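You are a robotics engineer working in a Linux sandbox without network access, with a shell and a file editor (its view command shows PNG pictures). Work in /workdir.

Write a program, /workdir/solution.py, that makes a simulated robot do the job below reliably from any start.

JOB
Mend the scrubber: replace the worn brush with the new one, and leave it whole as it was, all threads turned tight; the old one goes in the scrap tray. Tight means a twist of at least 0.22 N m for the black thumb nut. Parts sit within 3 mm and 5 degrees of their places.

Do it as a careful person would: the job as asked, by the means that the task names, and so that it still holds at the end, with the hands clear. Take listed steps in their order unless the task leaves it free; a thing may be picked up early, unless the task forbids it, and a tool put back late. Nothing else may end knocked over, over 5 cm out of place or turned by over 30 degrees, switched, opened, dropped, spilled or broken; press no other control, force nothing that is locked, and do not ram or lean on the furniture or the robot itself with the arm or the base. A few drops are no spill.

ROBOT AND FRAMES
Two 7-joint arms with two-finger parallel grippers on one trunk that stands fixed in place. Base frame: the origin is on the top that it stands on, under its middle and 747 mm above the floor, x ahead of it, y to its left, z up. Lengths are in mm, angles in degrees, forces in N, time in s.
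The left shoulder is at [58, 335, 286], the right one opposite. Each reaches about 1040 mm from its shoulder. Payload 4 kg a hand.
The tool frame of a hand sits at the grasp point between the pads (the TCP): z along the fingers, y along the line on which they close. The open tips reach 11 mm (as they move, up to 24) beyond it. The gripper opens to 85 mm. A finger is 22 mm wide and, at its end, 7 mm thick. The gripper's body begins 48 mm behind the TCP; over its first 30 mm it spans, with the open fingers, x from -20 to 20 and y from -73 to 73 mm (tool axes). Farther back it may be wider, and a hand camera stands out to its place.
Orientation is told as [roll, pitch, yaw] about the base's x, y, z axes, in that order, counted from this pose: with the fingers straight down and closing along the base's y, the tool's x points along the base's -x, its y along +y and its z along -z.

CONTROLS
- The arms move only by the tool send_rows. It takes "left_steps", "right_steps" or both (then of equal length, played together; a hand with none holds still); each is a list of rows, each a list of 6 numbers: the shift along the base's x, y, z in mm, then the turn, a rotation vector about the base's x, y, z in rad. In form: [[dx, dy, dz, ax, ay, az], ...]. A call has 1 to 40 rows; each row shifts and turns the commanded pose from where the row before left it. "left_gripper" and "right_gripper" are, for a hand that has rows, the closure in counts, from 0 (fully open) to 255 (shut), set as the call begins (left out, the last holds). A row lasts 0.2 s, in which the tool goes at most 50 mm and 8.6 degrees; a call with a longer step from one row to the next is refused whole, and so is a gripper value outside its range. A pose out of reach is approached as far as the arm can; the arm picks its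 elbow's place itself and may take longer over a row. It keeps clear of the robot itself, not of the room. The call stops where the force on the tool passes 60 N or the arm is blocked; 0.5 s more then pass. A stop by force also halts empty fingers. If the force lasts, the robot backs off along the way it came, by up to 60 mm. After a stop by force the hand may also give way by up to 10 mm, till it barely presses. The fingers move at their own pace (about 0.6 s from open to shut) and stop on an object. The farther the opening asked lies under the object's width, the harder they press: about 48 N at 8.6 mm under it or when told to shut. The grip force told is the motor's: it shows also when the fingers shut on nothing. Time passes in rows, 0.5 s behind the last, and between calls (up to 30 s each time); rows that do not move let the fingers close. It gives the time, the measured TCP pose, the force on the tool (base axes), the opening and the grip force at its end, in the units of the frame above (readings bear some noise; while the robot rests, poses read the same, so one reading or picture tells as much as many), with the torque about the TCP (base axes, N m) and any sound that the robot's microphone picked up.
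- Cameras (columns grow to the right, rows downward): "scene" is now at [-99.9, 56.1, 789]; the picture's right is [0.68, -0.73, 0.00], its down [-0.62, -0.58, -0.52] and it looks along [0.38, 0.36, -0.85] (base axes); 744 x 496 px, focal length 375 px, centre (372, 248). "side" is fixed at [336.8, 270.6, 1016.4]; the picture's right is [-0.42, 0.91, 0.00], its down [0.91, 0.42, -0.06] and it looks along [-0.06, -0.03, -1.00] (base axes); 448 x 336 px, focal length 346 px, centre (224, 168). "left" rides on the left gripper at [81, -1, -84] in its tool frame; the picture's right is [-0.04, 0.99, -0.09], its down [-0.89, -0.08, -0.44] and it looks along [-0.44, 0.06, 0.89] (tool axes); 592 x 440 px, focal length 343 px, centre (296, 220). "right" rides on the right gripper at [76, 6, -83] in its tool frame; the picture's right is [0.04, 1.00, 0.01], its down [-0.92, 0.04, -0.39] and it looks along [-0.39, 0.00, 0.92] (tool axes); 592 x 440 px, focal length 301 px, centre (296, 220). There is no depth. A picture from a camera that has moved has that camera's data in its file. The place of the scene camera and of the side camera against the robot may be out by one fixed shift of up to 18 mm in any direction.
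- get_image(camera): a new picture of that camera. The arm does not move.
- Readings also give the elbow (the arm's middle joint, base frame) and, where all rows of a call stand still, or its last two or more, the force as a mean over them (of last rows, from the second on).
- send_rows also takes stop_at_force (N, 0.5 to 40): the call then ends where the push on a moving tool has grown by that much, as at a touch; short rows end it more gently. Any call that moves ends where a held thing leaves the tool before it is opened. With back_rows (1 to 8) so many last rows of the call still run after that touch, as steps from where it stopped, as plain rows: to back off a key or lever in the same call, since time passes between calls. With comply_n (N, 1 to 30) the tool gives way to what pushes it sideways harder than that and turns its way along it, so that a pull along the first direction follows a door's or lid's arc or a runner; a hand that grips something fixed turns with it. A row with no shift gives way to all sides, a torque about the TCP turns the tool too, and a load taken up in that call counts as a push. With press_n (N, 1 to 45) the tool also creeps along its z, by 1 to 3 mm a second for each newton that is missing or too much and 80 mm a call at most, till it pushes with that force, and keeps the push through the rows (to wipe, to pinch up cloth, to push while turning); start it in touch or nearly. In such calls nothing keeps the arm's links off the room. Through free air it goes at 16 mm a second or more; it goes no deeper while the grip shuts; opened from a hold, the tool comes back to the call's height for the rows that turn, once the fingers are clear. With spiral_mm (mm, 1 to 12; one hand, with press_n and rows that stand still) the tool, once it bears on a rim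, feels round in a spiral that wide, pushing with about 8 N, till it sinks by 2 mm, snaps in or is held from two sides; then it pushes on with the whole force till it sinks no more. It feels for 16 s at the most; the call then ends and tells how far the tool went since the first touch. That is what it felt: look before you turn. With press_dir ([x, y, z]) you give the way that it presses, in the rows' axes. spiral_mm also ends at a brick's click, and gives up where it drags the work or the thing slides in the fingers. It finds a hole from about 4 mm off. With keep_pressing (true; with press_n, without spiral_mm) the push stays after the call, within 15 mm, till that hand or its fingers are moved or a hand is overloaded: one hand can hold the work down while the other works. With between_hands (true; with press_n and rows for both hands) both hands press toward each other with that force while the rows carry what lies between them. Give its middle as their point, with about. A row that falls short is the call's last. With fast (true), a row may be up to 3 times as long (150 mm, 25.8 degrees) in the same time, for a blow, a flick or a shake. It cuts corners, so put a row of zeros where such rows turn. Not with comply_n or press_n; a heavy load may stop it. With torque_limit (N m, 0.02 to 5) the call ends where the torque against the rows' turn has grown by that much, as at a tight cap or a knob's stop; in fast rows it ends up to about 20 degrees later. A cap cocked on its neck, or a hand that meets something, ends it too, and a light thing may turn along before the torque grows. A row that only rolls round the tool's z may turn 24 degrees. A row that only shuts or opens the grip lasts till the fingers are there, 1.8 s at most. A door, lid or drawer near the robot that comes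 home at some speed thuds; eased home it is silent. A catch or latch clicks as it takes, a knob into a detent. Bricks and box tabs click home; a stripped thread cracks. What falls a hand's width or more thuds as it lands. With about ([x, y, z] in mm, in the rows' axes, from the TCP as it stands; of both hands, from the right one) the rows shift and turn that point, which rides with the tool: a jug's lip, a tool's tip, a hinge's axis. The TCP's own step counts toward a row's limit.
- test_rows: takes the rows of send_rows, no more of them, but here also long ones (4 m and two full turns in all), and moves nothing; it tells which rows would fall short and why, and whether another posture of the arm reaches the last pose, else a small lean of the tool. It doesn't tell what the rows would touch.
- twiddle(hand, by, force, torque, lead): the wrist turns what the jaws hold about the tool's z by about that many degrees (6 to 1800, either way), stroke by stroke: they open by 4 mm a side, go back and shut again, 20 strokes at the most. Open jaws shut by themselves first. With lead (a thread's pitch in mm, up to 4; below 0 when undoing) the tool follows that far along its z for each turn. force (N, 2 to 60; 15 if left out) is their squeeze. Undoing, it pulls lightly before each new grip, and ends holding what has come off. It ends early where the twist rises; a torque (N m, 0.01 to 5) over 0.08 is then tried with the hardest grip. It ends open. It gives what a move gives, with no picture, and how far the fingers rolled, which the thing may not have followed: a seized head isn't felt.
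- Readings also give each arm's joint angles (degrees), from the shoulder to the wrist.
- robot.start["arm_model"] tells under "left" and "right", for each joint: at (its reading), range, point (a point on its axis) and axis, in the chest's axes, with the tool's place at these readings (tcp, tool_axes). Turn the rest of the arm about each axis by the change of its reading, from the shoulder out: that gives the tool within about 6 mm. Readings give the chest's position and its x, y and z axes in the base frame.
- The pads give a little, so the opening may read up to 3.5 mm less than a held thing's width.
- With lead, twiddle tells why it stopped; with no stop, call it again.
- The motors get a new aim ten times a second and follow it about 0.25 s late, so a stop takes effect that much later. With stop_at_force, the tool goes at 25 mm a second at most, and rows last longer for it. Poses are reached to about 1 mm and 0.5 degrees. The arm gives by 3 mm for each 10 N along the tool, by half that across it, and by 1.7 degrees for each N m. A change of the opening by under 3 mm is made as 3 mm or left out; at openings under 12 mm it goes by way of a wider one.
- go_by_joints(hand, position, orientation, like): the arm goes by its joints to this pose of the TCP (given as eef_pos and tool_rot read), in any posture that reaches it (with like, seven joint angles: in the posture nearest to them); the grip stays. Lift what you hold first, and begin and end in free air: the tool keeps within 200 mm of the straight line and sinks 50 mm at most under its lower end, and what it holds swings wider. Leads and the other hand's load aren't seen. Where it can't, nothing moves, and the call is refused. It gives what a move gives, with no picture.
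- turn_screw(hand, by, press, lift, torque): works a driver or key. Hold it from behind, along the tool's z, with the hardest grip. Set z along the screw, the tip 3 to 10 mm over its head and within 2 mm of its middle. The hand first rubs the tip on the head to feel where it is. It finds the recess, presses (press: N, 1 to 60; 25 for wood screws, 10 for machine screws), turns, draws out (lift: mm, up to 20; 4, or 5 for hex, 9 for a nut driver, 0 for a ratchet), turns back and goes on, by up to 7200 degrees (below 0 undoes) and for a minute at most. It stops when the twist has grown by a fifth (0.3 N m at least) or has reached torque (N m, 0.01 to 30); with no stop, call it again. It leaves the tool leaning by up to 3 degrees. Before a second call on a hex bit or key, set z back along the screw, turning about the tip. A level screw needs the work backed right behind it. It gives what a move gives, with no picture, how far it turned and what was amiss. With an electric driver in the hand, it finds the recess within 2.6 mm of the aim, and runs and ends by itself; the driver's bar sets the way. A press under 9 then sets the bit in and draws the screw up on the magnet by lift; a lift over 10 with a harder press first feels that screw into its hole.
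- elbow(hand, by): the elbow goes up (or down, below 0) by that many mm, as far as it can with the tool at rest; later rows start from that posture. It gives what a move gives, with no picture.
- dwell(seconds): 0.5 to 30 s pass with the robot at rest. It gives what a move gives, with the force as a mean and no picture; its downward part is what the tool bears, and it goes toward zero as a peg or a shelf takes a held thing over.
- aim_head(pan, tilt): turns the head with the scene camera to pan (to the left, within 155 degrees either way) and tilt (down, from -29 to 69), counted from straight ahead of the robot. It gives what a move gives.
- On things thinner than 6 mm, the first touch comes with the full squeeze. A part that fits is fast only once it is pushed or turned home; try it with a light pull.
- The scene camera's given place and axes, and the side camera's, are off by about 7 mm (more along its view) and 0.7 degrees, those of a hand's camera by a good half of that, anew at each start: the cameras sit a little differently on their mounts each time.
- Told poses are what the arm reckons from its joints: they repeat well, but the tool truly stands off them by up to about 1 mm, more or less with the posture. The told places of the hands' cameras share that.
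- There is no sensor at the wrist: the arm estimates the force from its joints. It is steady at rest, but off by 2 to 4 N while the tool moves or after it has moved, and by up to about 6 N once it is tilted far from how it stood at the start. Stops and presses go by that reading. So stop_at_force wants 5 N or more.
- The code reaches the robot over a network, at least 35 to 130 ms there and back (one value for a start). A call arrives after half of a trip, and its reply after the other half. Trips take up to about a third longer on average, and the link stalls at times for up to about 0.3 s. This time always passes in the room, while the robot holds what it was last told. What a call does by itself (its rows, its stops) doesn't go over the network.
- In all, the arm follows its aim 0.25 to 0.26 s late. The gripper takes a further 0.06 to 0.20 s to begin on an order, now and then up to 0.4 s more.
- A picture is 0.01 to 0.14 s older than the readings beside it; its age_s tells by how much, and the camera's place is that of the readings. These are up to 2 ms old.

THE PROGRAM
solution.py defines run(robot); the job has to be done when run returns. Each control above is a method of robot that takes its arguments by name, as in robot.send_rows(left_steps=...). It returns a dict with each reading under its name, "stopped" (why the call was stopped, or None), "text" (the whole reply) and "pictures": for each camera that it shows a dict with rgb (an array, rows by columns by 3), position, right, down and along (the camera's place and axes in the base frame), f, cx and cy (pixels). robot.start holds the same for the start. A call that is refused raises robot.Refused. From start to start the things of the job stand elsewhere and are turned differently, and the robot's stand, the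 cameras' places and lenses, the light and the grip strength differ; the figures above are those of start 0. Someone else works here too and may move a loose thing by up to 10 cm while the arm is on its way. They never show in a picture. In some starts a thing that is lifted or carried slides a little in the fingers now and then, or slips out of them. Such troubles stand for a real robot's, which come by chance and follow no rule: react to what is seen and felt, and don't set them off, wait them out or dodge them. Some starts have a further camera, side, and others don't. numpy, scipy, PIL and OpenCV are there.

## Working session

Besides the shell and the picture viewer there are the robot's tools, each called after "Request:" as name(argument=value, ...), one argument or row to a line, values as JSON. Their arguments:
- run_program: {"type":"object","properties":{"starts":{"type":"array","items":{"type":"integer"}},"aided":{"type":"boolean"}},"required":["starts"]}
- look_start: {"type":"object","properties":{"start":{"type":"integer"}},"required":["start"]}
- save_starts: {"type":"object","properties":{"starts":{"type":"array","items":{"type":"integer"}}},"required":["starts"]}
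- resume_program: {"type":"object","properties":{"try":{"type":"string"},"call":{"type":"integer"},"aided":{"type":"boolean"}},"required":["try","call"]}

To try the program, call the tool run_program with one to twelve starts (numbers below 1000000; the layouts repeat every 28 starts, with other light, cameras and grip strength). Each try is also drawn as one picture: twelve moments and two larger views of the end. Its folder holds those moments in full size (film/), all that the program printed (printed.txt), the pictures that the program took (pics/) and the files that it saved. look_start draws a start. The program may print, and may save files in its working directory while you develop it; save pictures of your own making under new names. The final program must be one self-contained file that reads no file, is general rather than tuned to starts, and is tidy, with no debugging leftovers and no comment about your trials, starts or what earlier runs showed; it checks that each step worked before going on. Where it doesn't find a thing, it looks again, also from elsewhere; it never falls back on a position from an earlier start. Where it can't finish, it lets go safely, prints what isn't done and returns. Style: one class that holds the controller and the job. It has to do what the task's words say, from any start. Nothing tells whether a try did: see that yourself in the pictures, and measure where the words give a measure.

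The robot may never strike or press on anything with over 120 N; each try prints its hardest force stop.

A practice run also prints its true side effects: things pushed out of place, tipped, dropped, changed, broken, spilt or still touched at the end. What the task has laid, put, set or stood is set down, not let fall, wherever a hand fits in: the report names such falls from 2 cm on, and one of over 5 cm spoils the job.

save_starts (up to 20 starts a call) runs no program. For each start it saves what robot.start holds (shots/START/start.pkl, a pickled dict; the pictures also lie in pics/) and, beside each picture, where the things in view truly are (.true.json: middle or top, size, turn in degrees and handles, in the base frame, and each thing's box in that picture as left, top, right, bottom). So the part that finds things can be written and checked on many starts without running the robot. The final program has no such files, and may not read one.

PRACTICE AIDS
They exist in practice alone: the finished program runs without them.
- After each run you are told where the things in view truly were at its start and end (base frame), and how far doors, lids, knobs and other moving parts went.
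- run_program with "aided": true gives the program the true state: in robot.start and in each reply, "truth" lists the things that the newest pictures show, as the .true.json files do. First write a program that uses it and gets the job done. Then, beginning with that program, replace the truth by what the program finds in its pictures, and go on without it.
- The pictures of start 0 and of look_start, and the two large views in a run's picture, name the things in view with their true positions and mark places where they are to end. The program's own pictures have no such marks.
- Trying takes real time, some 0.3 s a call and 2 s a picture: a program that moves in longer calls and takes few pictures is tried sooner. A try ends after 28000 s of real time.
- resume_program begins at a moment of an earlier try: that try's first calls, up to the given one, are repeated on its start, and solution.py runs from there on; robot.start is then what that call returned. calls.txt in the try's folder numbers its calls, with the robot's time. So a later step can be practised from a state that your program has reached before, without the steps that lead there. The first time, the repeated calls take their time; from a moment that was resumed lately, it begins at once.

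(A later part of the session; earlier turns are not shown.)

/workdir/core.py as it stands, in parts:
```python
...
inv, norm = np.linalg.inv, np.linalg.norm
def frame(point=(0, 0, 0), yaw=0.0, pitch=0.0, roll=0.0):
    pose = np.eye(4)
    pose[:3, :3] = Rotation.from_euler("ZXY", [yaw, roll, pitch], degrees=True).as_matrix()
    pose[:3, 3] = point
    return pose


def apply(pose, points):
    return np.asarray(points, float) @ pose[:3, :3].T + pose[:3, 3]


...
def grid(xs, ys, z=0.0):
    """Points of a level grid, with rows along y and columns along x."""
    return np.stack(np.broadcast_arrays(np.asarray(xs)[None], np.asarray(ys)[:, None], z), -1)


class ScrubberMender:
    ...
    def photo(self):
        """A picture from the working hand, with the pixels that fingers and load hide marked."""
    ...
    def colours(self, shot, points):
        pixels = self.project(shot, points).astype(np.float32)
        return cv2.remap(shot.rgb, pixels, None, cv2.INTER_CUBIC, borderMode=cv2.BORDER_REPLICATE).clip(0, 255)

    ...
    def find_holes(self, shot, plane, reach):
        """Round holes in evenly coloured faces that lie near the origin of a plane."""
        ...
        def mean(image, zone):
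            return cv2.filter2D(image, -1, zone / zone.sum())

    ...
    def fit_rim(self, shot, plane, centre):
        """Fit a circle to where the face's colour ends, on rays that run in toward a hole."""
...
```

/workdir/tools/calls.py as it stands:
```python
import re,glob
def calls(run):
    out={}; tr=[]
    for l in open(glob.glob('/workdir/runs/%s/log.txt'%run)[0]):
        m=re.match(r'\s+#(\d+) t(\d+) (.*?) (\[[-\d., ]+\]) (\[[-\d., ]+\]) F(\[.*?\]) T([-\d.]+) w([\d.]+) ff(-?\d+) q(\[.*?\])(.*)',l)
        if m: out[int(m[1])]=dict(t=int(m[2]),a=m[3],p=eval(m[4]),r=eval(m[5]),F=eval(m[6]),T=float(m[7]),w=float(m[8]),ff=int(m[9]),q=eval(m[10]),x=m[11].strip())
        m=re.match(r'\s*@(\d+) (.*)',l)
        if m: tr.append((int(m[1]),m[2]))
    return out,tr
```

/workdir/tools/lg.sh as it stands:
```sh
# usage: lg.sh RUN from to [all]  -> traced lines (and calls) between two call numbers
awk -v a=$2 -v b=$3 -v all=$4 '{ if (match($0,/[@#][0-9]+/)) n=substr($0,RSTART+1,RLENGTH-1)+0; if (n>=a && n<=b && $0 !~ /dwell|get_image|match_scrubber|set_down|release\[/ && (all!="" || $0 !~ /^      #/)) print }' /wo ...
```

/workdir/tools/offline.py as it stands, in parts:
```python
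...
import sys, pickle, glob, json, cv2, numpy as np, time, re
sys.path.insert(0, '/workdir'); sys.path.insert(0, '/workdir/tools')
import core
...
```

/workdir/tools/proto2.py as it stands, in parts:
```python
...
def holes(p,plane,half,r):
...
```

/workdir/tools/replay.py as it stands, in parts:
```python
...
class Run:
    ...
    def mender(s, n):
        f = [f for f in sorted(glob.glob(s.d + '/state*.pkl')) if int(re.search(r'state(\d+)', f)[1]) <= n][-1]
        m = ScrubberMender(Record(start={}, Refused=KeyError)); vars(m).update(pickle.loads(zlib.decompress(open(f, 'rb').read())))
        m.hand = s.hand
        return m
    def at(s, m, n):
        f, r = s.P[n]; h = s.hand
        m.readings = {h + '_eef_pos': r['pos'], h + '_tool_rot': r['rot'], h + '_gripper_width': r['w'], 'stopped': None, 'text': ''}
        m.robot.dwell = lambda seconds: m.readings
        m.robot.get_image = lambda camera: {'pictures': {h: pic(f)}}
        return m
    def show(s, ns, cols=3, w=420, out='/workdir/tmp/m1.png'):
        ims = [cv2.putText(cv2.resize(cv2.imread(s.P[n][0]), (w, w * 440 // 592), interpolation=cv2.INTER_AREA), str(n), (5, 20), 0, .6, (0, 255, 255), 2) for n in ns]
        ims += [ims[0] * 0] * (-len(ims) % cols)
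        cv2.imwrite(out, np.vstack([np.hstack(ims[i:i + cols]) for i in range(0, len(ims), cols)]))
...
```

```bash
cd /workdir && for a in "142 322 380" "151 280 335" "152 322 380"; do set -- $a; echo == $1; W=150 sh tools/lg.sh 022_start$1 $2 $3 | grep -v "best_place\|track"; done; echo == 147;  W=150 sh tools/lg.sh 022_start147 295 620 | grep -v "best_place\|track"
```

```text
== 142
@323 see_part[new brush<817.9 -600.0 66.3 y-65.8>,8] -> True new brush<818.0 -600.0 66.4 y-65.8>
@332 see_held[] -> True moved<-0.0 0.3 -0.0 y0.0>
@333 pick[new brush<817.9 -600.0 66.3 y-65.8>,.] ->  new brush<818.0 -600.0 66.4 y-65.8> grasp<-10.2 13.5 -5.6 y0.0 t32.0>
@341 Mishap: the new brush does not sit in the fingers as it should.
@353 see_part[new brush<724.9 -424.8 57.8 y-60.0>,15] -> True new brush<725.0 -424.9 57.9 y-60.0>
@353 let_go[] ->  
@363 see_part[new brush<725.0 -424.9 57.9 y-60.0>,8] -> True new brush<725.2 -425.0 58.2 y-59.9>
@368 see_held[] -> True moved<0.3 0.4 -0.0 y0.3>
@369 pick[new brush<725.0 -424.9 57.9 y-60.0>,.] ->  new brush<725.2 -425.0 58.2 y-59.9> grasp<-0.2 13.4 -3.0 y-0.3>
@376 see_held[] -> True moved<-0.0 0.1 -0.0 y0.0>
== 151
@282 see_part[new brush<747.4 353.6 64.2 y-94.1>,8] -> True new brush<747.8 353.7 63.9 y-94.1>
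@287 see_held[] -> True moved<0.0 0.3 0.0 y-0.1>
@288 pick[new brush<747.4 353.6 64.2 y-94.1>,.] ->  new brush<747.8 353.7 63.9 y-94.1> grasp<-0.2 13.7 -2.4 y0.1>
@296 Mishap: the new brush does not sit in the fingers as it should.
@310 see_part[new brush<110.2 -156.2 55.2 y-80.2>,15] -> True new brush<109.9 -155.9 55.5 y-80.1>
@310 let_go[] ->  
@322 see_part[new brush<109.9 -155.9 55.5 y-80.1>,8] -> True new brush<109.8 -155.8 55.3 y-80.1>
@327 see_held[] -> True moved<0.3 0.1 0.0 y0.0>
@328 pick[new brush<109.9 -155.9 55.5 y-80.1>,.] ->  new brush<109.8 -155.8 55.3 y-80.1> grasp<-1.0 13.9 -2.6 y0.0>
@334 see_held[] -> True moved<0.1 0.3 0.0 y0.0>
== 152
@327 see_part[new brush<491.6 -111.5 54.2 y142.6>,8] -> True new brush<491.9 -111.3 54.3 y142.6>
@334 see_held[] -> True moved<-0.2 0.3 -0.0 y0.1>
@335 pick[new brush<491.6 -111.5 54.2 y142.6>,.] ->  new brush<491.9 -111.3 54.3 y142.6> grasp<-0.2 13.1 -2.5 y179.9>
@341 Mishap: the new brush does not sit in the fingers as it should.
@353 see_part[new brush<497.7 -596.5 53.9 y160.2>,15] -> True new brush<498.0 -596.2 54.2 y160.1>
@353 let_go[] ->  
@369 see_part[new brush<498.0 -596.2 54.2 y160.1>,8] -> True new brush<497.9 -596.2 54.1 y160.1>
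@374 see_held[] -> True moved<-0.1 0.2 0.0 y-0.2>
@375 pick[new brush<498.0 -596.2 54.2 y160.1>,.] ->  new brush<497.9 -596.2 54.1 y160.1> grasp<-0.1 13.3 -2.6 y-179.8>
== 147
@298 see_part[new brush<698.1 425.5 52.4 y-119.7>,15] -> True new brush<698.1 426.7 52.8 y-119.8>
@298 bring_near[new brush<816.6 739.9 59.8 y153.2>,<454.3 456.8 63.3 y-58.1>] ->  
@307 see_part[new brush<698.1 426.7 52.8 y-119.8>,8] -> True new brush<697.5 426.4 52.1 y-119.9>
@312 see_held[] -> True moved<-0.1 -0.1 0.0 y0.3>
@313 pick[new brush<698.1 426.7 52.8 y-119.8>,.] ->  new brush<697.5 426.4 52.1 y-119.9> grasp<0.3 13.0 -2.1 y179.7>
@320 Mishap: the new brush does not sit in the fingers as it should.
@331 see_part[new brush<313.5 504.9 52.4 y-120.4>,15] -> True new brush<313.0 505.3 52.4 y-120.8>
@331 let_go[] ->  
@342 see_part[new brush<313.0 505.3 52.4 y-120.8>,8] -> True new brush<313.0 505.2 52.5 y-120.8>
@347 see_held[] -> True moved<-0.1 -0.0 0.0 y0.2>
@348 pick[new brush<313.0 505.3 52.4 y-120.8>,.] ->  new brush<313.0 505.2 52.5 y-120.8> grasp<0.3 12.9 -2.1 y179.8>
@353 Mishap: the new brush does not sit in the fingers as it should.
@364 see_part[new brush<313.6 504.7 52.4 y-119.9>,15] -> True new brush<312.4 504.5 52.5 y-120.3>
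@364 let_go[] ->  
@375 see_part[new brush<312.4 504.5 52.5 y-120.3>,8] -> True new brush<312.4 504.6 52.3 y-120.3>
@380 see_held[] -> True moved<-0.1 -0.1 0.0 y0.0>
@381 pick[new brush<312.4 504.5 52.5 y-120.3>,.] ->  new brush<312.4 504.6 52.3 y-120.3> grasp<-0.0 13.0 -2.0 y180.0>
@386 see_held[] -> True moved<0.0 0.3 0.0 y0.0>
@393 offer[<454.3 457.1 63.3 y-58.1>] -> 0.24 
@393 slip_on[<454.3 457.1 63.3 y-58.1>] ->  
@395 Done: fit the new brush.
@405 see_part[clamp bar<491.4 669.5 2.9 y-139.8>,8] -> False clamp bar<491.4 669.5 2.9 y-139.8>
@418 find_part[clamp bar<491.4 669.5 2.9 y-139.8>,[491.44 669.52   2.88]] ->  clamp bar<491.5 669.8 3.8 y-139.8>
@423 see_part[clamp bar<491.5 669.8 3.8 y-139.8>,8] -> False clamp bar<491.5 669.8 3.8 y-139.8>
@436 find_part[clamp bar<491.5 669.8 3.8 y-139.8>,[491.54 669.77   3.81]] ->  clamp bar<491.6 670.1 5.0 y-139.7>
@441 see_part[clamp bar<491.6 670.1 5.0 y-139.7>,8] -> False clamp bar<491.6 670.1 5.0 y-139.7>
@454 find_part[clamp bar<491.6 670.1 5.0 y-139.7>,[491.6  670.09   4.98]] ->  clamp bar<491.6 670.0 4.6 y-139.7>
@454 Mishap: the clamp bar was not where it was seen.
@456 let_go[] ->  
@464 see_part[clamp bar<491.6 670.0 4.6 y-139.7>,8] -> False clamp bar<491.6 670.0 4.6 y-139.7>
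@477 find_part[clamp bar<491.6 670.0 4.6 y-139.7>,[491.6  670.03   4.63]] ->  clamp bar<491.7 670.0 4.3 y-139.7>
@482 see_part[clamp bar<491.7 670.0 4.3 y-139.7>,8] -> True clamp bar<492.1 669.9 5.3 y-139.8>
@487 see_held[] -> True moved<0.3 -0.3 0.0 y-0.1>
@488 pick[clamp bar<491.6 670.0 4.6 y-139.7>,.] ->  clamp bar<492.1 669.9 5.3 y-139.8> grasp<-0.2 0.3 17.4 y-179.9>
@489 Mishap: the clamp bar slipped out of the fingers.
@491 let_go[] ->  
@505 find_part[clamp bar<491.9 669.7 125.7 y-139.8 t0.4>,[491.92 669.68   4.89]] ->  clamp bar<493.8 668.0 4.7 y-142.6>
@513 see_part[clamp bar<493.8 668.0 4.7 y-142.6>,8] -> False clamp bar<493.8 668.0 4.7 y-142.6>
@526 find_part[clamp bar<493.8 668.0 4.7 y-142.6>,[493.79 668.01   4.68]] ->  clamp bar<493.7 667.9 5.1 y-142.7>
@531 see_part[clamp bar<493.7 667.9 5.1 y-142.7>,8] -> False clamp bar<493.7 667.9 5.1 y-142.7>
@544 find_part[clamp bar<493.7 667.9 5.1 y-142.7>,[493.73 667.95   5.06]] ->  clamp bar<493.5 667.8 4.1 y-142.7>
@549 see_part[clamp bar<493.5 667.8 4.1 y-142.7>,8] -> False clamp bar<493.5 667.8 4.1 y-142.7>
@562 find_part[clamp bar<493.5 667.8 4.1 y-142.7>,[493.51 667.8    4.11]] ->  clamp bar<493.4 667.8 4.0 y-142.7>
@562 Mishap: the clamp bar was not where it was seen.
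@564 let_go[] ->  
@573 see_part[clamp bar<493.4 667.8 4.0 y-142.7>,8] -> True clamp bar<493.6 668.1 5.0 y-142.7>
@581 see_held[] -> True moved<0.4 0.2 0.0 y0.1>
@582 pick[clamp bar<493.4 667.8 4.0 y-142.7>,.] ->  clamp bar<493.6 668.1 5.0 y-142.7> grasp<0.1 -0.2 17.3 y179.9>
@588 see_held[] -> True moved<-0.3 0.0 -0.0 y-0.1>
@590 offer[<454.3 457.0 73.1 y121.9>] -> 0.15 
@590 slip_on[<454.3 457.0 73.1 y121.9>] ->  
@592 Done: fit the clamp bar.
@598 plan_strokes[0] -> {cost=3.77 grasp=<0.0 0.0 12.6 y0.0> pitch=0 ends=[-75.02,124.98]} 
@603 see_part[nut<532.1 323.3 12.8 y0.2>,8] -> True nut<532.2 323.5 12.8 y0.2>
@608 see_held[] -> True moved<0.4 0.1 -0.0 y0.0>
@609 pick[nut<532.1 323.3 12.8 y0.2>,.] ->  nut<532.2 323.5 12.8 y0.2> grasp<-0.3 -0.1 13.3 y0.0>
@614 see_held[] -> True moved<0.0 0.2 0.0 y0.0>
```

```bash
cd /workdir && cat > tmp/t1.py <<'E'
import sys; sys.path.insert(0,'/workdir/tools')
from replay import *
ims=[]
for run,a,b in (('022_start142',332,341),('022_start151',287,296),('022_start152',334,341),('022_start147',312,320),('022_start147',347,353)):
    r=Run(run)
    for n in (a,b):
        im=cv2.imread(r.P[n][0]); ims.append(cv2.putText(im[0:440,146:446].copy(),run[-3:]+' %d'%n,(5,20),0,.6,(0,255,255),2))
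cv2.imwrite('/workdir/tmp/m1.png',np.vstack([np.hstack(ims[0::2]),np.hstack(ims[1::2])]))
r=Run('022_start147'); r.show([405,464,482,573],2,592,'/workdir/tmp/m2.png')
E
python3 tmp/t1.py
```

```text
(no output)
```

View /workdir/tmp/m1.png

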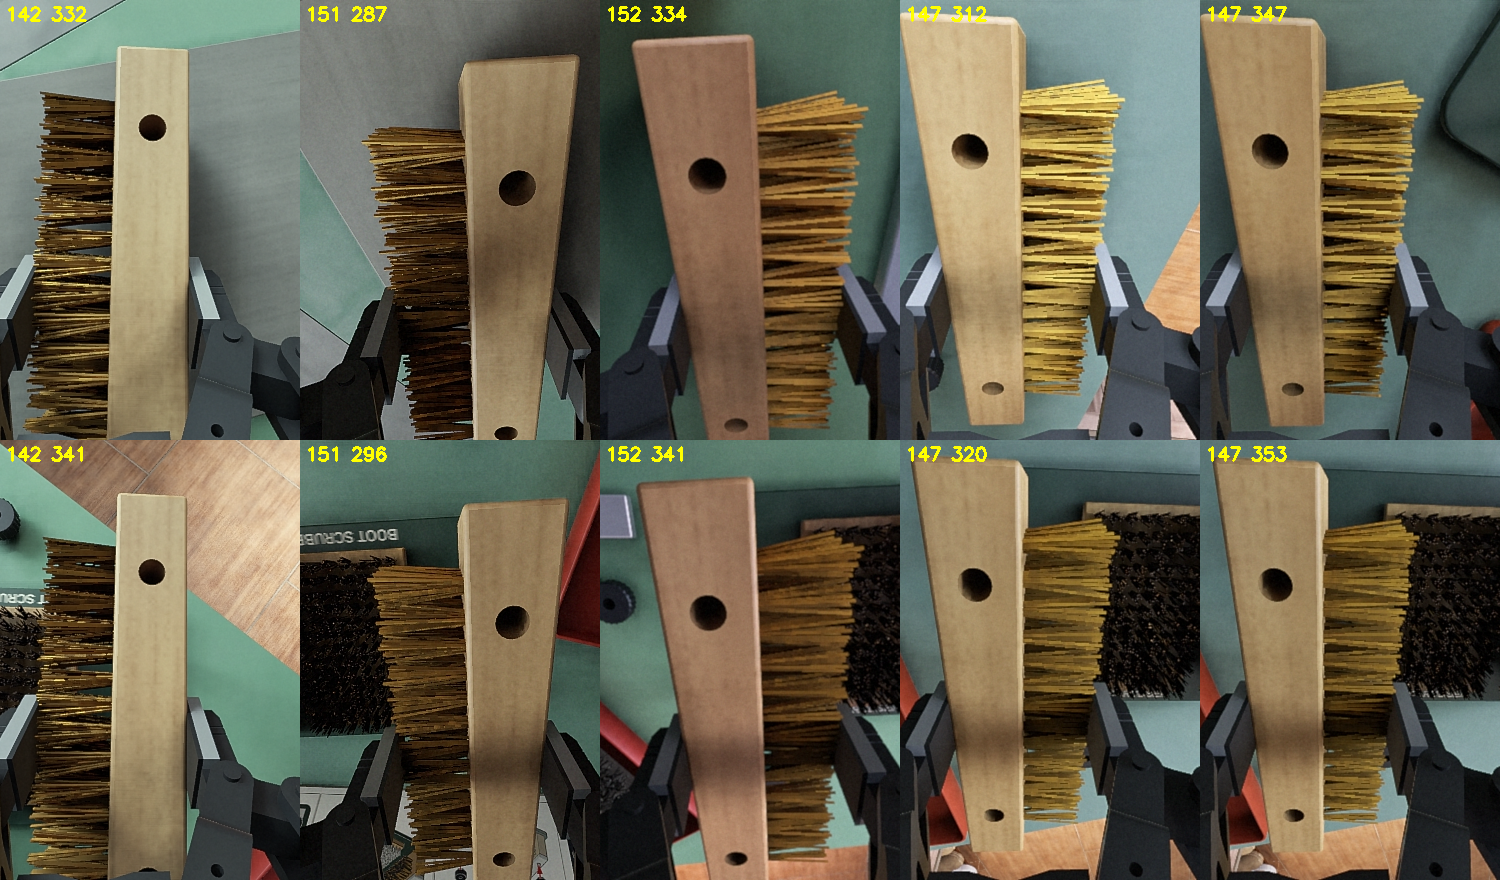

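View /workdir/tmp/m2.png

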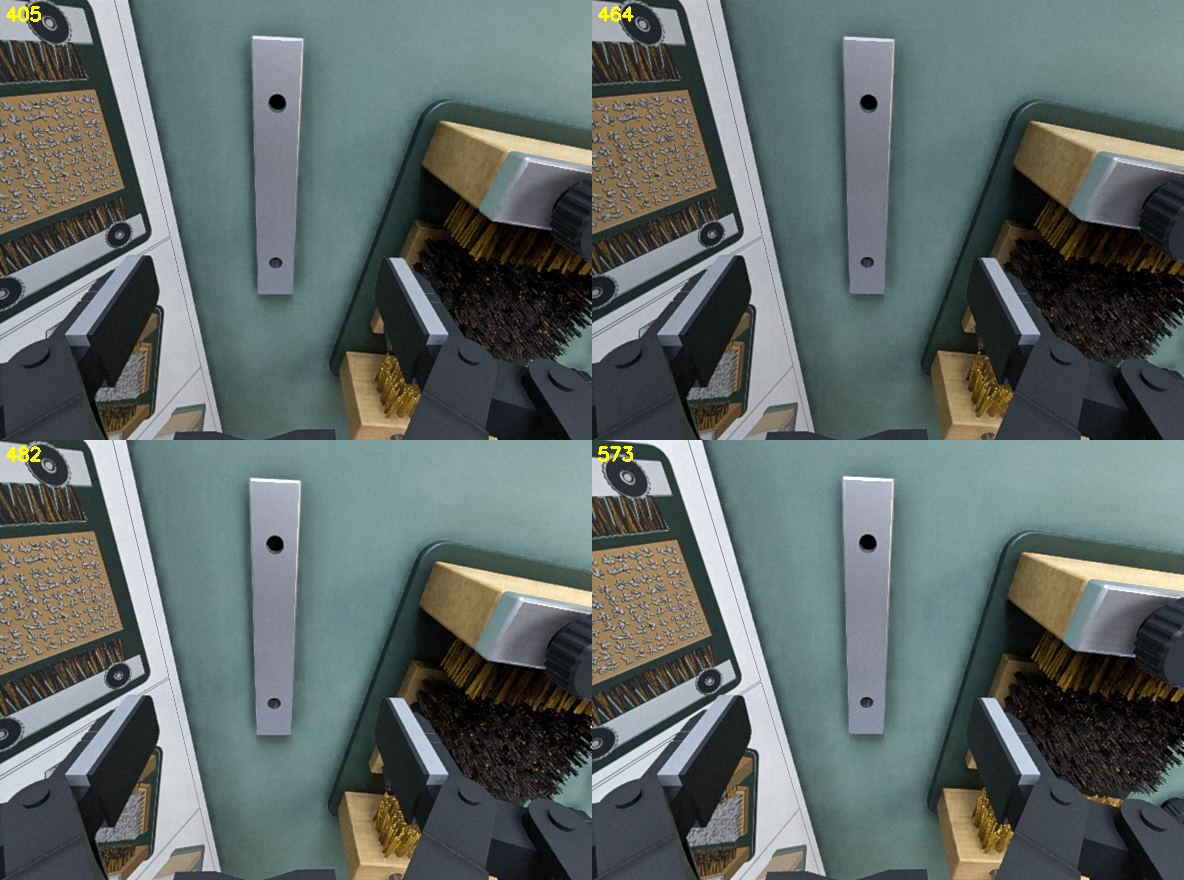

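```bash
cd /workdir && cat > tmp/t2.py <<'E'
import sys; sys.path.insert(0,'/workdir/tools')
from replay import *
r=Run('022_start147'); ims=[]
for n in (405,423,441,464,482):
    m=r.mender(n); r.at(m,n); shot=m.photo(); p=m.bar
    hs=m.find_holes(shot,frame(p.pose[:3,3]),8+p.holes[-1,0])
    print(n,[(h.at,round(h.size,2),round(h.roundness,2)) for h in hs])
    for h in p.holes:
        f=m.fit_rim(shot,p.pose@frame(h),np.zeros(3)); print('   ',apply(inv(p.pose),f.at)-h,round(f.size,2),round(f.roundness,2))
        t=np.arange(-10,10,.1); ims.append(m.colours(shot,apply(p.pose@frame(h),grid(t,t)))[...,::-1].astype(np.uint8))
cv2.imwrite('/workdir/tmp/m1.png',np.vstack([np.hstack(ims[0::2]),np.hstack(ims[1::2])]))
E
python3 tmp/t2.py
```

```text
405 [(array([451.52, 635.68,   2.88]), np.float64(1.08), np.float64(1.0))]
    [-0.56  0.1   0.  ] 0.99 0.67
    [0.89 0.05 0.  ] 1.08 1.0
423 [(array([451.38, 635.51,   2.88]), np.float64(1.08), np.float64(1.0))]
    [-0.61  0.17  0.  ] 0.97 0.65
    [1.12 0.08 0.  ] 1.08 1.0
441 [(array([451.39, 635.43,   2.88]), np.float64(1.08), np.float64(1.0))]
    [-0.45  0.23  0.  ] 0.99 0.6
    [1.15 0.15 0.  ] 1.08 1.0
464 [(array([451.41, 635.69,   2.88]), np.float64(1.08), np.float64(1.0))]
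    [-0.6   0.02  0.  ] 1.0 0.77
    [ 0.98 -0.03  0.  ] 1.08 1.0
482 [(array([531.15, 702.98,   2.88]), np.float64(1.02), np.float64(0.73)), (array([451.45, 635.61,   2.88]), np.float64(1.08), np.float64(1.0))]
    [-0.44  0.1   0.  ] 1.03 0.75
    [0.99 0.05 0.  ] 1.08 1.0
```

View /workdir/tmp/m1.png

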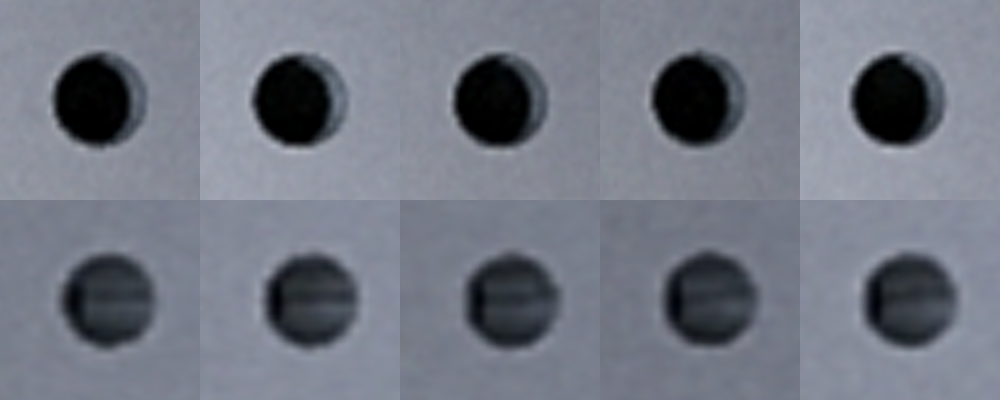

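```bash
cd /workdir && grep -il "sound\|crack\|thud" runs/0{15,18,19,22}*/log.txt; grep -ih "sound\|crack\|thud" runs/0{15,18,19,22}*/log.txt | sed -e 's/.*q\[[^]]*\]//' | sort | uniq -c | sort -rn | head; W=130 sh tools/lg.sh 022_start151 586 601 1;  W=130 sh tools/lg.sh 022_start149 692 704 1; W=150 sh tools/lg.sh 022_start144 230 290 | grep -v best_pl;  W=190 sh tools/lg.sh 022_start144 236 241 1
```

```text
runs/015_start32/log.txt
runs/019_start51/log.txt
runs/022_start147/log.txt
      1  ['heard: thud', 'stopped in row 6 (left hand): the held thing left the tool; the commanded pose is now the measured one']
      1  ['heard: thud', 'stopped in row 5 (right hand): the held thing left the tool; the commanded pose is now the measured one']
      1  ['heard: thud', 'stopped (right hand): the held thing left the tool; the commanded pose is now the measured one']
#586 t1060 [2] [375.0,103.7,110.4] [0.0,-0.1,153.5] F[-1.6,3.5,10.7] T-0.15 w32.0 ff68 q[33,27,-3,114,2,40,-11] 
#587 t1061 [2] [375.0,103.7,110.3] [0.0,0.0,151.4] F[-1.8,3.2,10.8] T-0.16 w32.0 ff68 q[33,27,-4,114,3,40,-10] 
#588 t1062 [2] [375.0,103.7,110.3] [0.0,0.0,149.3] F[-2.1,2.6,10.8] T-0.14 w32.0 ff68 q[32,27,-4,114,3,40,-8] 
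#589 t1063 [2] [375.0,103.7,110.3] [0.0,0.0,147.6] F[-1.8,2.9,11.0] T-0.23 w32.0 ff68 q[32,27,-5,114,3,40,-6] 
#590 t1065 [4] [375.0,103.7,110.3] [0.0,0.0,143.4] F[0.9,0.9,-0.8] T-0.11 w32.0 ff68 q[31,27,-6,114,4,40,-3] 
#591 t1066 [116,1] [375.0,103.7,110.3] [0.0,0.0,143.4] F[1.0,0.8,-1.2] T-0.1 w46.8 ff0 q[31,27,-6,114,4,40,-3] 
@591 pull_tight[nut<374.7 103.8 97.5 y64.3>,{cost=3.77 grasp=<0.4 0.0 12.6 y0.0> pitch=0 ends=[-135.70,64.30]}] -> False 
#592 t1068 [10] [374.5,104.3,110.3] [0.0,-0.2,-115.5] F[0.2,2.6,-1.2] T-0.17 w46.8 ff0 q[51,27,21,115,-15,41,-85] 
#593 t1070 [167,1] [374.9,104.3,110.4] [0.0,-0.2,-115.6] F[0.2,2.2,-0.8] T-0.2 w31.6 ff20 q[51,27,21,115,-15,41,-85] 
#594 t1071 [0.22,10] [375.0,104.0,110.3] [0.0,-0.2,-142.0] F[0.3,1.8,-1.2] T-0.3 w31.6 ff19 q[46,27,14,114,-10,40,-63] ['row 5: TQ
#595 t1072 [116,1] [375.0,104.1,110.2] [0.0,-0.2,-141.5] F[0.3,1.7,-1.2] T-0.1 w46.8 ff0 q[46,27,14,114,-10,40,-64] 
#596 t1074 [6] [375.6,103.5,110.1] [-0.3,0.0,159.8] F[2.0,1.3,0.3] T-0.14 w46.8 ff0 q[34,27,-2,114,2,40,-17] 
#597 t1076 [255,1] [375.7,103.4,110.1] [0.0,0.0,159.7] F[4.0,3.8,0.3] T0.09 w31.2 ff69 q[34,27,-2,114,2,40,-17] 
#598 t1077 [2] [375.7,103.4,109.9] [0.1,0.1,158.1] F[0.3,2.1,8.9] T0.69 w31.2 ff68 q[33,27,-3,114,2,39,-15] 
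#599 t1078 [4] [375.6,103.3,109.7] [0.0,0.1,153.9] F[3.3,-0.4,0.6] T-0.27 w31.2 ff68 q[33,27,-4,114,3,39,-12] 
#600 t1079 [116,1] [375.3,103.9,109.6] [0.0,0.1,153.8] F[0.5,1.5,-1.4] T-0.04 w46.0 ff0 q[33,27,-4,114,3,39,-12] 
@600 pull_tight[nut<374.7 103.8 97.4 y64.3>,{cost=3.77 grasp=<0.4 0.0 12.6 y0.0> pitch=0 ends=[-135.70,64.30]}] -> True 
#601 t1080 [3] [375.0,104.3,144.9] [0.0,0.1,153.8] F[1.5,0.9,-0.3] T-0.28 w46.0 ff0 q[32,23,-4,112,2,46,-12] 
@601 tighten[1,{cost=3.77 grasp=<0.4 0.0 12.6 y0.0> pitch=0 ends=[-135.70,64.30]}] ->  
#692 t1245 [125,2] [603.1,-508.4,117.3] [0.2,-0.1,161.8] F[0.5,-0.1,-0.2] T0.21 w43.2 ff0 q[-18,45,0,74,0,61,0] 
#693 t1247 [6.0,7] [603.4,-508.2,98.9] [0.2,-0.2,161.8] F[0.9,0.1,-0.3] T0.26 w43.2 ff0 q[-18,47,0,75,0,58,0] 
#694 t1248 [3] [603.6,-508.1,99.4] [0.3,-0.1,176.6] F[-0.8,-0.7,0.1] T0.24 w43.2 ff0 q[-20,47,-3,75,3,58,12] 
#695 t1250 [255,1] [603.6,-508.4,99.4] [0.4,-0.1,176.6] F[-0.4,-1.4,0.0] T0.27 w28.4 ff91 q[-20,47,-3,75,3,58,12] 
#696 t1251 [2] [603.6,-508.5,99.3] [0.1,-0.1,175.0] F[-4.3,-0.3,8.4] T0.32 w28.4 ff91 q[-20,47,-3,75,3,58,11] 
#697 t1252 [2] [603.6,-508.5,99.2] [0.2,-0.1,173.0] F[-4.0,-1.7,6.5] T-0.01 w28.4 ff90 q[-20,47,-2,75,2,58,10] 
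#698 t1253 [2] [603.6,-508.4,99.0] [0.3,0.0,171.0] F[-2.5,-0.2,7.2] T0.1 w28.4 ff91 q[-19,47,-2,76,2,58,8] 
#699 t1254 [2] [603.6,-508.4,99.0] [0.3,0.1,169.1] F[-3.8,0.1,7.6] T-0.1 w28.4 ff91 q[-19,46,-2,76,2,58,6] 
#700 t1255 [2] [603.7,-508.4,98.9] [0.2,-0.1,167.2] F[-3.2,0.0,8.0] T-0.05 w28.4 ff90 q[-19,47,-1,75,1,58,5] 
#701 t1256 [2] [603.6,-508.4,98.8] [0.3,0.0,165.1] F[-3.4,0.9,6.1] T0.61 w28.4 ff91 q[-18,47,0,76,1,58,3] 
#702 t1258 [4] [603.7,-508.4,98.6] [0.1,-0.3,161.0] F[0.1,-0.4,-1.6] T0.61 w28.4 ff90 q[-18,47,0,75,0,58,0] 
#703 t1259 [125,1] [603.6,-508.5,98.6] [-0.2,0.0,161.0] F[-0.5,-1.0,-1.5] T0.16 w43.2 ff0 q[-18,47,0,76,0,58,0] 
@703 pull_tight[nut<603.6 -508.5 85.9 y0.1>,{cost=3.77 grasp=<0.0 0.0 12.6 y0.0> pitch=0 ends=[-118.21,81.79]}] -> True 
#704 t1260 [3] [603.7,-508.4,134.3] [-0.2,0.0,161.0] F[-0.2,-1.2,-1.0] T0.11 w43.2 ff0 q[-18,44,0,73,-1,63,0] 
@704 tighten[2,{cost=3.77 grasp=<0.0 0.0 12.6 y0.0> pitch=0 ends=[-118.21,81.79]}] ->  
@704 Done: check that the third nut is tight.
@704 plan_strokes[3] -> {cost=3.77 grasp=<0.0 0.0 12.6 y0.0> pitch=0 ends=[-127.94,72.06]} 
@236 comes_off[nut<228.1 -283.8 105.0 y-0.1>] -> True 
@237 unscrew[1] ->  nut<228.1 -283.8 105.0 y-0.1> seat<228.4 -283.9 -6.5 y-177.2>
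@238 Mishap: the nut slipped out of the fingers.
@240 let_go[] ->  
@251 find_part[nut<227.5 -283.6 142.4 y85.5 t0.1>,[ 227.53 -283.57   12.88]] ->  nut<227.8 -284.1 105.6 y0.0>
@251 plan_strokes[1] -> {cost=7.89 grasp=<9.5 0.0 10.3 y0.0 t24.0> pitch=24 ends=[-54.68,85.32]} 
@256 see_part[nut<227.8 -284.1 105.6 y0.0>,8] -> True nut<227.8 -283.9 105.6 y0.0>
@268 comes_off[nut<227.8 -283.6 106.1 y0.0>] -> True 
@269 unscrew[1] ->  nut<227.8 -283.6 106.1 y0.0> seat<228.4 -283.9 -6.5 y-177.2>
@280 see_part[nut<375.5 -100.8 12.9 y19.9>,15] -> True nut<374.4 -101.1 12.9 y19.9>
@287 track_scrubber[] ->  base<289.1 -385.1 -6.5 y-177.1> s1.0786
@287 Done: take off the second nut.
@289 track_scrubber[] ->  base<289.0 -385.1 -6.5 y-177.1> s1.0786
#236 t465 [3] [228.8,-273.8,121.2] [0.0,-24.0,-94.5] F[0.4,-0.9,0.1] T-0.18 w31.6 ff38 q[29,18,-20,138,27,49,14] 
@236 comes_off[nut<228.1 -283.8 105.0 y-0.1>] -> True 
#237 t466 [12,2] [228.8,-273.8,128.0] [0.0,-24.0,-94.6] F[0.7,-0.5,-1.0] T-0.27 w31.6 ff38 q[29,17,-20,137,26,50,16] 
@237 unscrew[1] ->  nut<228.1 -283.8 105.0 y-0.1> seat<228.4 -283.9 -6.5 y-177.2>
@237 best_place[nut<228.1 -283.8 105.0 y-0.1>,.,<9.5 0.0 10.3 y0.0 t24.0>] -> <374.8 -100.0 12.9 y20.0> 
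#238 t467 [2] [228.3,-274.1,152.7] [-0.1,-24.0,-94.5] F[2.6,0.4,0.2] T-0.32 w0.0 ff25 q[27,13,-21,135,23,55,20] ['row 2: the held thing left the tool']
@238 Mishap: the nut slipped out of the fingers.
#239 t468 [213,1] [228.3,-274.1,152.6] [-0.1,-24.0,-94.5] F[2.6,0.4,0.0] T-0.3 w14.0 ff0 q[27,13,-21,135,23,55,20] 
#240 t469 [3] [227.5,-274.1,202.4] [-0.1,-23.9,-94.5] F[1.0,-0.5,0.4] T-0.18 w14.0 ff0 q[25,5,-22,130,18,66,28] 
@240 let_go[] ->  
#241 t474 go_by_joints [225.6,-290.4,195.7] [-2.7,4.6,-79.8] F[0.7,-0.6,0.7] T0.02 w14.0 ff0 q[1,-8,-3,137,-6,54,99] 
```

```bash
cd /workdir && cat > tmp/t3.py <<'E'
import sys,glob,re; sys.path.insert(0,'/workdir/tools')
from calls import calls
import numpy as np
for d in sorted(glob.glob('/workdir/runs/0[12]*/log.txt')):
    run=d.split('/')[-2]
    try: C,tr=calls(run)
    except Exception as e: continue
    for i,(n,t) in enumerate(tr):
        if 'slipped' in t:
            k=max(j for j in C if j<=n); g=k
            while g>0 and not (g in C and C[g]['a'].startswith('[255')): g-=1
            if not g: continue
            dp=np.subtract(C[k]['p'],C[g]['p'])
            f=[x.split('->')[1] for _,x in tr[i:i+4] if x.startswith('find_part')]
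            print(run,n,t[12:22],'rise %.0f aside %.0f'%(dp[2],np.hypot(*dp[:2])),C[k]['a'],f[:1])
E
python3 tmp/t3.py
```

```text
015_start32 270 clamp bar  rise 56 aside 200 go_by_joints []
016_start40 334 new brush  rise 125 aside 1 [6] []
016_start41 489  letting g rise 128 aside 182 [3] []
016_start44 366 new brush  rise 25 aside 2 [2] []
016_start52 252 clamp bar  rise 23 aside 0 [12, 8] []
016_start54 361 clamp bar  rise 20 aside 0 [2] []
019_start50 366 clamp bar  rise 20 aside 0 [2] ['  clamp bar<609.4 -347.3 0.6 y163.2 t0.0>']
019_start51 331 new brush  rise 115 aside 9 [5] ['  new brush<731.6 -630.7 59.5 y-150.2 t0.0>']
019_start53 286 worn brush rise 23 aside 6 [12, 24] []
022_start144 238 thumb nut  rise 37 aside 1 [2] ['  thumb nut<227.8 -284.1 105.6 y0.0 t0.0>']
022_start145 341 clamp bar  rise 90 aside 0 [6] ['  clamp bar<442.4 -191.9 5.9 y-20.7 t0.0>']
022_start147 489 clamp bar  rise 120 aside 0 [6] ['  clamp bar<493.8 668.0 4.7 y-142.6 t0.0>']
```

```bash
cd /workdir && cat > tmp/t4.py <<'E'
import sys,glob,re; sys.path.insert(0,'/workdir/tools')
from calls import calls
import numpy as np
R=[]
for d in sorted(glob.glob('/workdir/runs/019*')+glob.glob('/workdir/runs/02[2-9]*')):
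    run=d.split('/')[-1]; C,tr=calls(run)
    P=[(n,t) for n,t in tr if t.startswith('pull_tight')]
    for i,(n,t) in enumerate(P):
        if 'False' in t:
            k=n-1
            while not C[k]['a'].startswith('[255'): k-=1
            I=[C[j]['T'] for j in range(k) if j in C and C[j]['ff']<2 and not C[j]['a'].startswith('go')][-8:]; u=sum(I)/8
            T=np.array([C[j]['T']-u for j in range(k+1,n-1)])
            left=next((j for j in range(1,30) if i+j<len(P) and 'True' in P[i+j][1]),-1)
            R.append(((abs(T)-.22).clip(0).sum(),abs(T).max(),run,n,left,(100*T).round().astype(int),re.search('pitch=(-?\d+)',t)[1]))
print(len(R)); R.sort(key=lambda r:-r[1])
for r in R[:14]: print('%.2f %.2f'%r[:2],*r[2:])
A=np.concatenate([r[5] for r in R]); print(A.mean(),A.std(),np.std([r[5].mean() for r in R]))
E
python3 tmp/t4.py 2>&1 | grep -v Warn
```

```text
  R.append(((abs(T)-.22).clip(0).sum(),abs(T).max(),run,n,left,(100*T).round().astype(int),re.search('pitch=(-?\d+)',t)[1]))
142
0.06 0.28 019_start47 488 5 [  4   3 -17 -15 -28  -5 -20 -15   9  17   5  -3 -16 -15 -10  -1   0] -8
0.13 0.28 019_start57 658 6 [  2  -4  -2 -18 -22 -28 -28 -24 -22  -6 -12  -6  -6 -20 -20 -14 -12] 0
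0.10 0.26 022_start140 659 1 [ 3 11 26 19  0  3 10 24  4  6 10 26 14 16  8 12 21] 24
0.04 0.25 019_start47 447 6 [-24 -10   1 -11 -18 -25   0  -3   5 -10  -7   3] -8
0.02 0.24 019_start57 513 3 [-1  9 11 24 16 17 12  3 -3  0  1 -6] 0
0.03 0.23 019_start50 673 5 [  6   6  12   9  23  11  11  23   3  17   0 -19  -5   1  -3   1  13] 0
0.01 0.23 019_start50 700 4 [ -8  18  23  -1 -16  -8   7   3   2  -6  -3] 0
0.01 0.23 022_start140 742 5 [-16  -5 -22 -10  -1  -2 -10  -8 -14] 0
0.01 0.23 022_start167 616 1 [-16 -11 -11 -22 -11 -15   2   4   8  -8] 0
0.00 0.22 019_start57 714 4 [ 5 14 17 22 16 10  9 10 13 12] 0
0.00 0.22 022_start144 660 3 [ 0  2  1  4 22 18 10 12 17 18 17  3  9 11  9  7 12] 24
0.00 0.21 019_start46 604 2 [21  8 18 11 10  5 -2  9 15] 0
0.00 0.21 022_start154 599 4 [ 0 21  9  5  4 12 12 11] 0
0.00 0.21 022_start149 659 1 [ 5 10  3  3  8 17 19 20 21 15 11 14 14 13 16] 0
1.079654510556622 8.856414262276333 5.107190142236117
```

```bash
cd /workdir; ls runs | grep "^01[347]"; cat tools/exp0.py; python3 - <<'E'
import sys,glob; sys.path.insert(0,'/workdir/tools')
from calls import calls
for d in sorted(glob.glob('/workdir/runs/014*'))[:3]:
    C,tr=calls(d.split('/')[-1]); print(d)
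    print(' '.join('%.0f:%.1f/%d/%d'%(c['r'][2],c['w'],c['ff'],100*c['T']) for n,c in C.items() if 3<c['ff']<25)[:1100])
E
```

```text
013_start56
014_start1
014_start31
014_start33
014_start36
014_start56
017_start54
017_start55
017_start70
"""usage: exp0.py expfile -> solution.py = core + experiment(m), no saved state"""
import sys
dev=open('/workdir/tools/dev.py').read().replace('try: m.mend()','try: experiment(m)')
open('/workdir/solution.py','w').write(open('/workdir/core.py').read()+dev+open(sys.argv[1]).read())
/workdir/runs/014_start1
-121:28.9/21/6 -148:28.4/19/26 -121:28.9/20/13 -139:28.1/18/-4 -121:28.9/21/-4 -122:28.9/20/-11 -121:28.9/20/-13 -122:28.9/20/-24 -121:28.9/20/-16 -121:28.9/20/-5 -121:28.9/20/13 -139:28.1/17/0 -121:28.9/21/8 -122:28.9/21/-21 -121:28.9/21/-9 -121:28.9/21/-4 -120:28.9/21/18 -139:28.1/19/6 -121:28.9/21/-9 -126:28.9/22/-27 -121:28.9/21/0 -121:28.9/21/-13 -121:28.9/21/-7 -122:28.9/21/-15 -121:28.9/20/-9 -140:28.1/18/18 -121:28.9/21/-4 -141:28.1/19/11 -121:28.9/21/-7 -164:28.9/21/-1 -121:28.1/17/-7 169:28.1/16/-24 -121:28.4/16/-9 158:28.1/16/-8 -121:28.9/21/-17 158:28.1/18/15 -121:28.9/21/-2 158:28.1/18/17
/workdir/runs/014_start31
-144:31.9/21/25 -162:31.6/24/44 -144:32.4/23/9 -162:31.6/24/46 -144:32.4/23/1 -161:31.2/23/-7 -144:32.4/23/31 -161:31.2/23/42 -144:32.4/23/13 -160:31.2/23/-21 -144:32.4/23/13 -144:32.4/23/7 -163:31.6/24/16 -144:32.4/23/10 -144:32.4/23/26 -144:32.4/23/16 -144:31.6/13/20 145:31.6/20/-14 -144:32.4/23/-6 173:32.4/22/4 -144:32.4/23/17 135:32.4/22/46 -144:31.9/21/15 135:31.6/21/36
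/workdir/runs/014_start33
-149:30.7/17/-6 -176:31.6/22/17 -149:31.6/17/-3 -167:31.3/17/33 -149:31.6/17/-3 -151:31.6/17/-37 -149:31.6/18/-18 -150:31.6/18/-32 -149:31.6/17/6 -151:31.6/17/-22 -149:31.6/17/-15 -162:30.7/15/-7 -149:31.6/16/10 -167:31.3/17/-7 -149:31.6/17/-1 -158:31.3/16/-20 -149:31.6/17/-1 -150:31.6/17/-37 -149:31.6/17/-19 -162:30.7/17/-41 -149:31.6/16/6 -149:31.6/16/1 -149:31.6/17/-1 -150:31.6/17/-5 -149:31.6/18/-7 -150:31.6/17/-1 -149:31.6/17/-24 -154:31.6/17/-36 -149:31.6/17/-2 164:31.6/16/-12 -149:31.6/17/-4 154:31.6/17/5 -149:31.6/17/7 130:31.6/18/1 -149:30.7/17/6 141:30.7/17/-23 -149:31.6/17/-5 131:31.6/19/10
```

```bash
cd /workdir && python3 - <<'E'
import sys,glob,collections; sys.path.insert(0,'/workdir/tools')
from calls import calls
import numpy as np
un=collections.Counter(); hard=collections.Counter(); ups=[]
for d in sorted(glob.glob('/workdir/runs/019*')+glob.glob('/workdir/runs/022*')):
    C,tr=calls(d.split('/')[-1]); e=[n for n,t in tr if 'take off the second' in t][0]
    for n,c in C.items():
        if c['a'].startswith('[0.36') and n<e:
            dw=round(c['w']-C[n-1]['w'],1); un[dw]+=1
            if dw>0: ups.append((d[-12:],n,C[n-1]['w'],c['w'],C[n-1]['ff'],c['ff']))
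        if c['a']=='[2]' and n-1 in C and c['ff']>30 and C[n-1]['a']=='[2]' and abs(c['w']-30)<4: hard[round(c['w']-C[n-1]['w'],1)]+=1
print(sorted(un.items())); print(sorted(hard.items())); print(ups)
E
```

```text
[(-0.6, 5), (-0.5, 6), (-0.4, 9), (-0.3, 8), (-0.2, 1), (0.0, 425)]
[(-0.6, 3), (-0.5, 10), (-0.4, 7), (-0.3, 12), (0.0, 1252)]
[]
```

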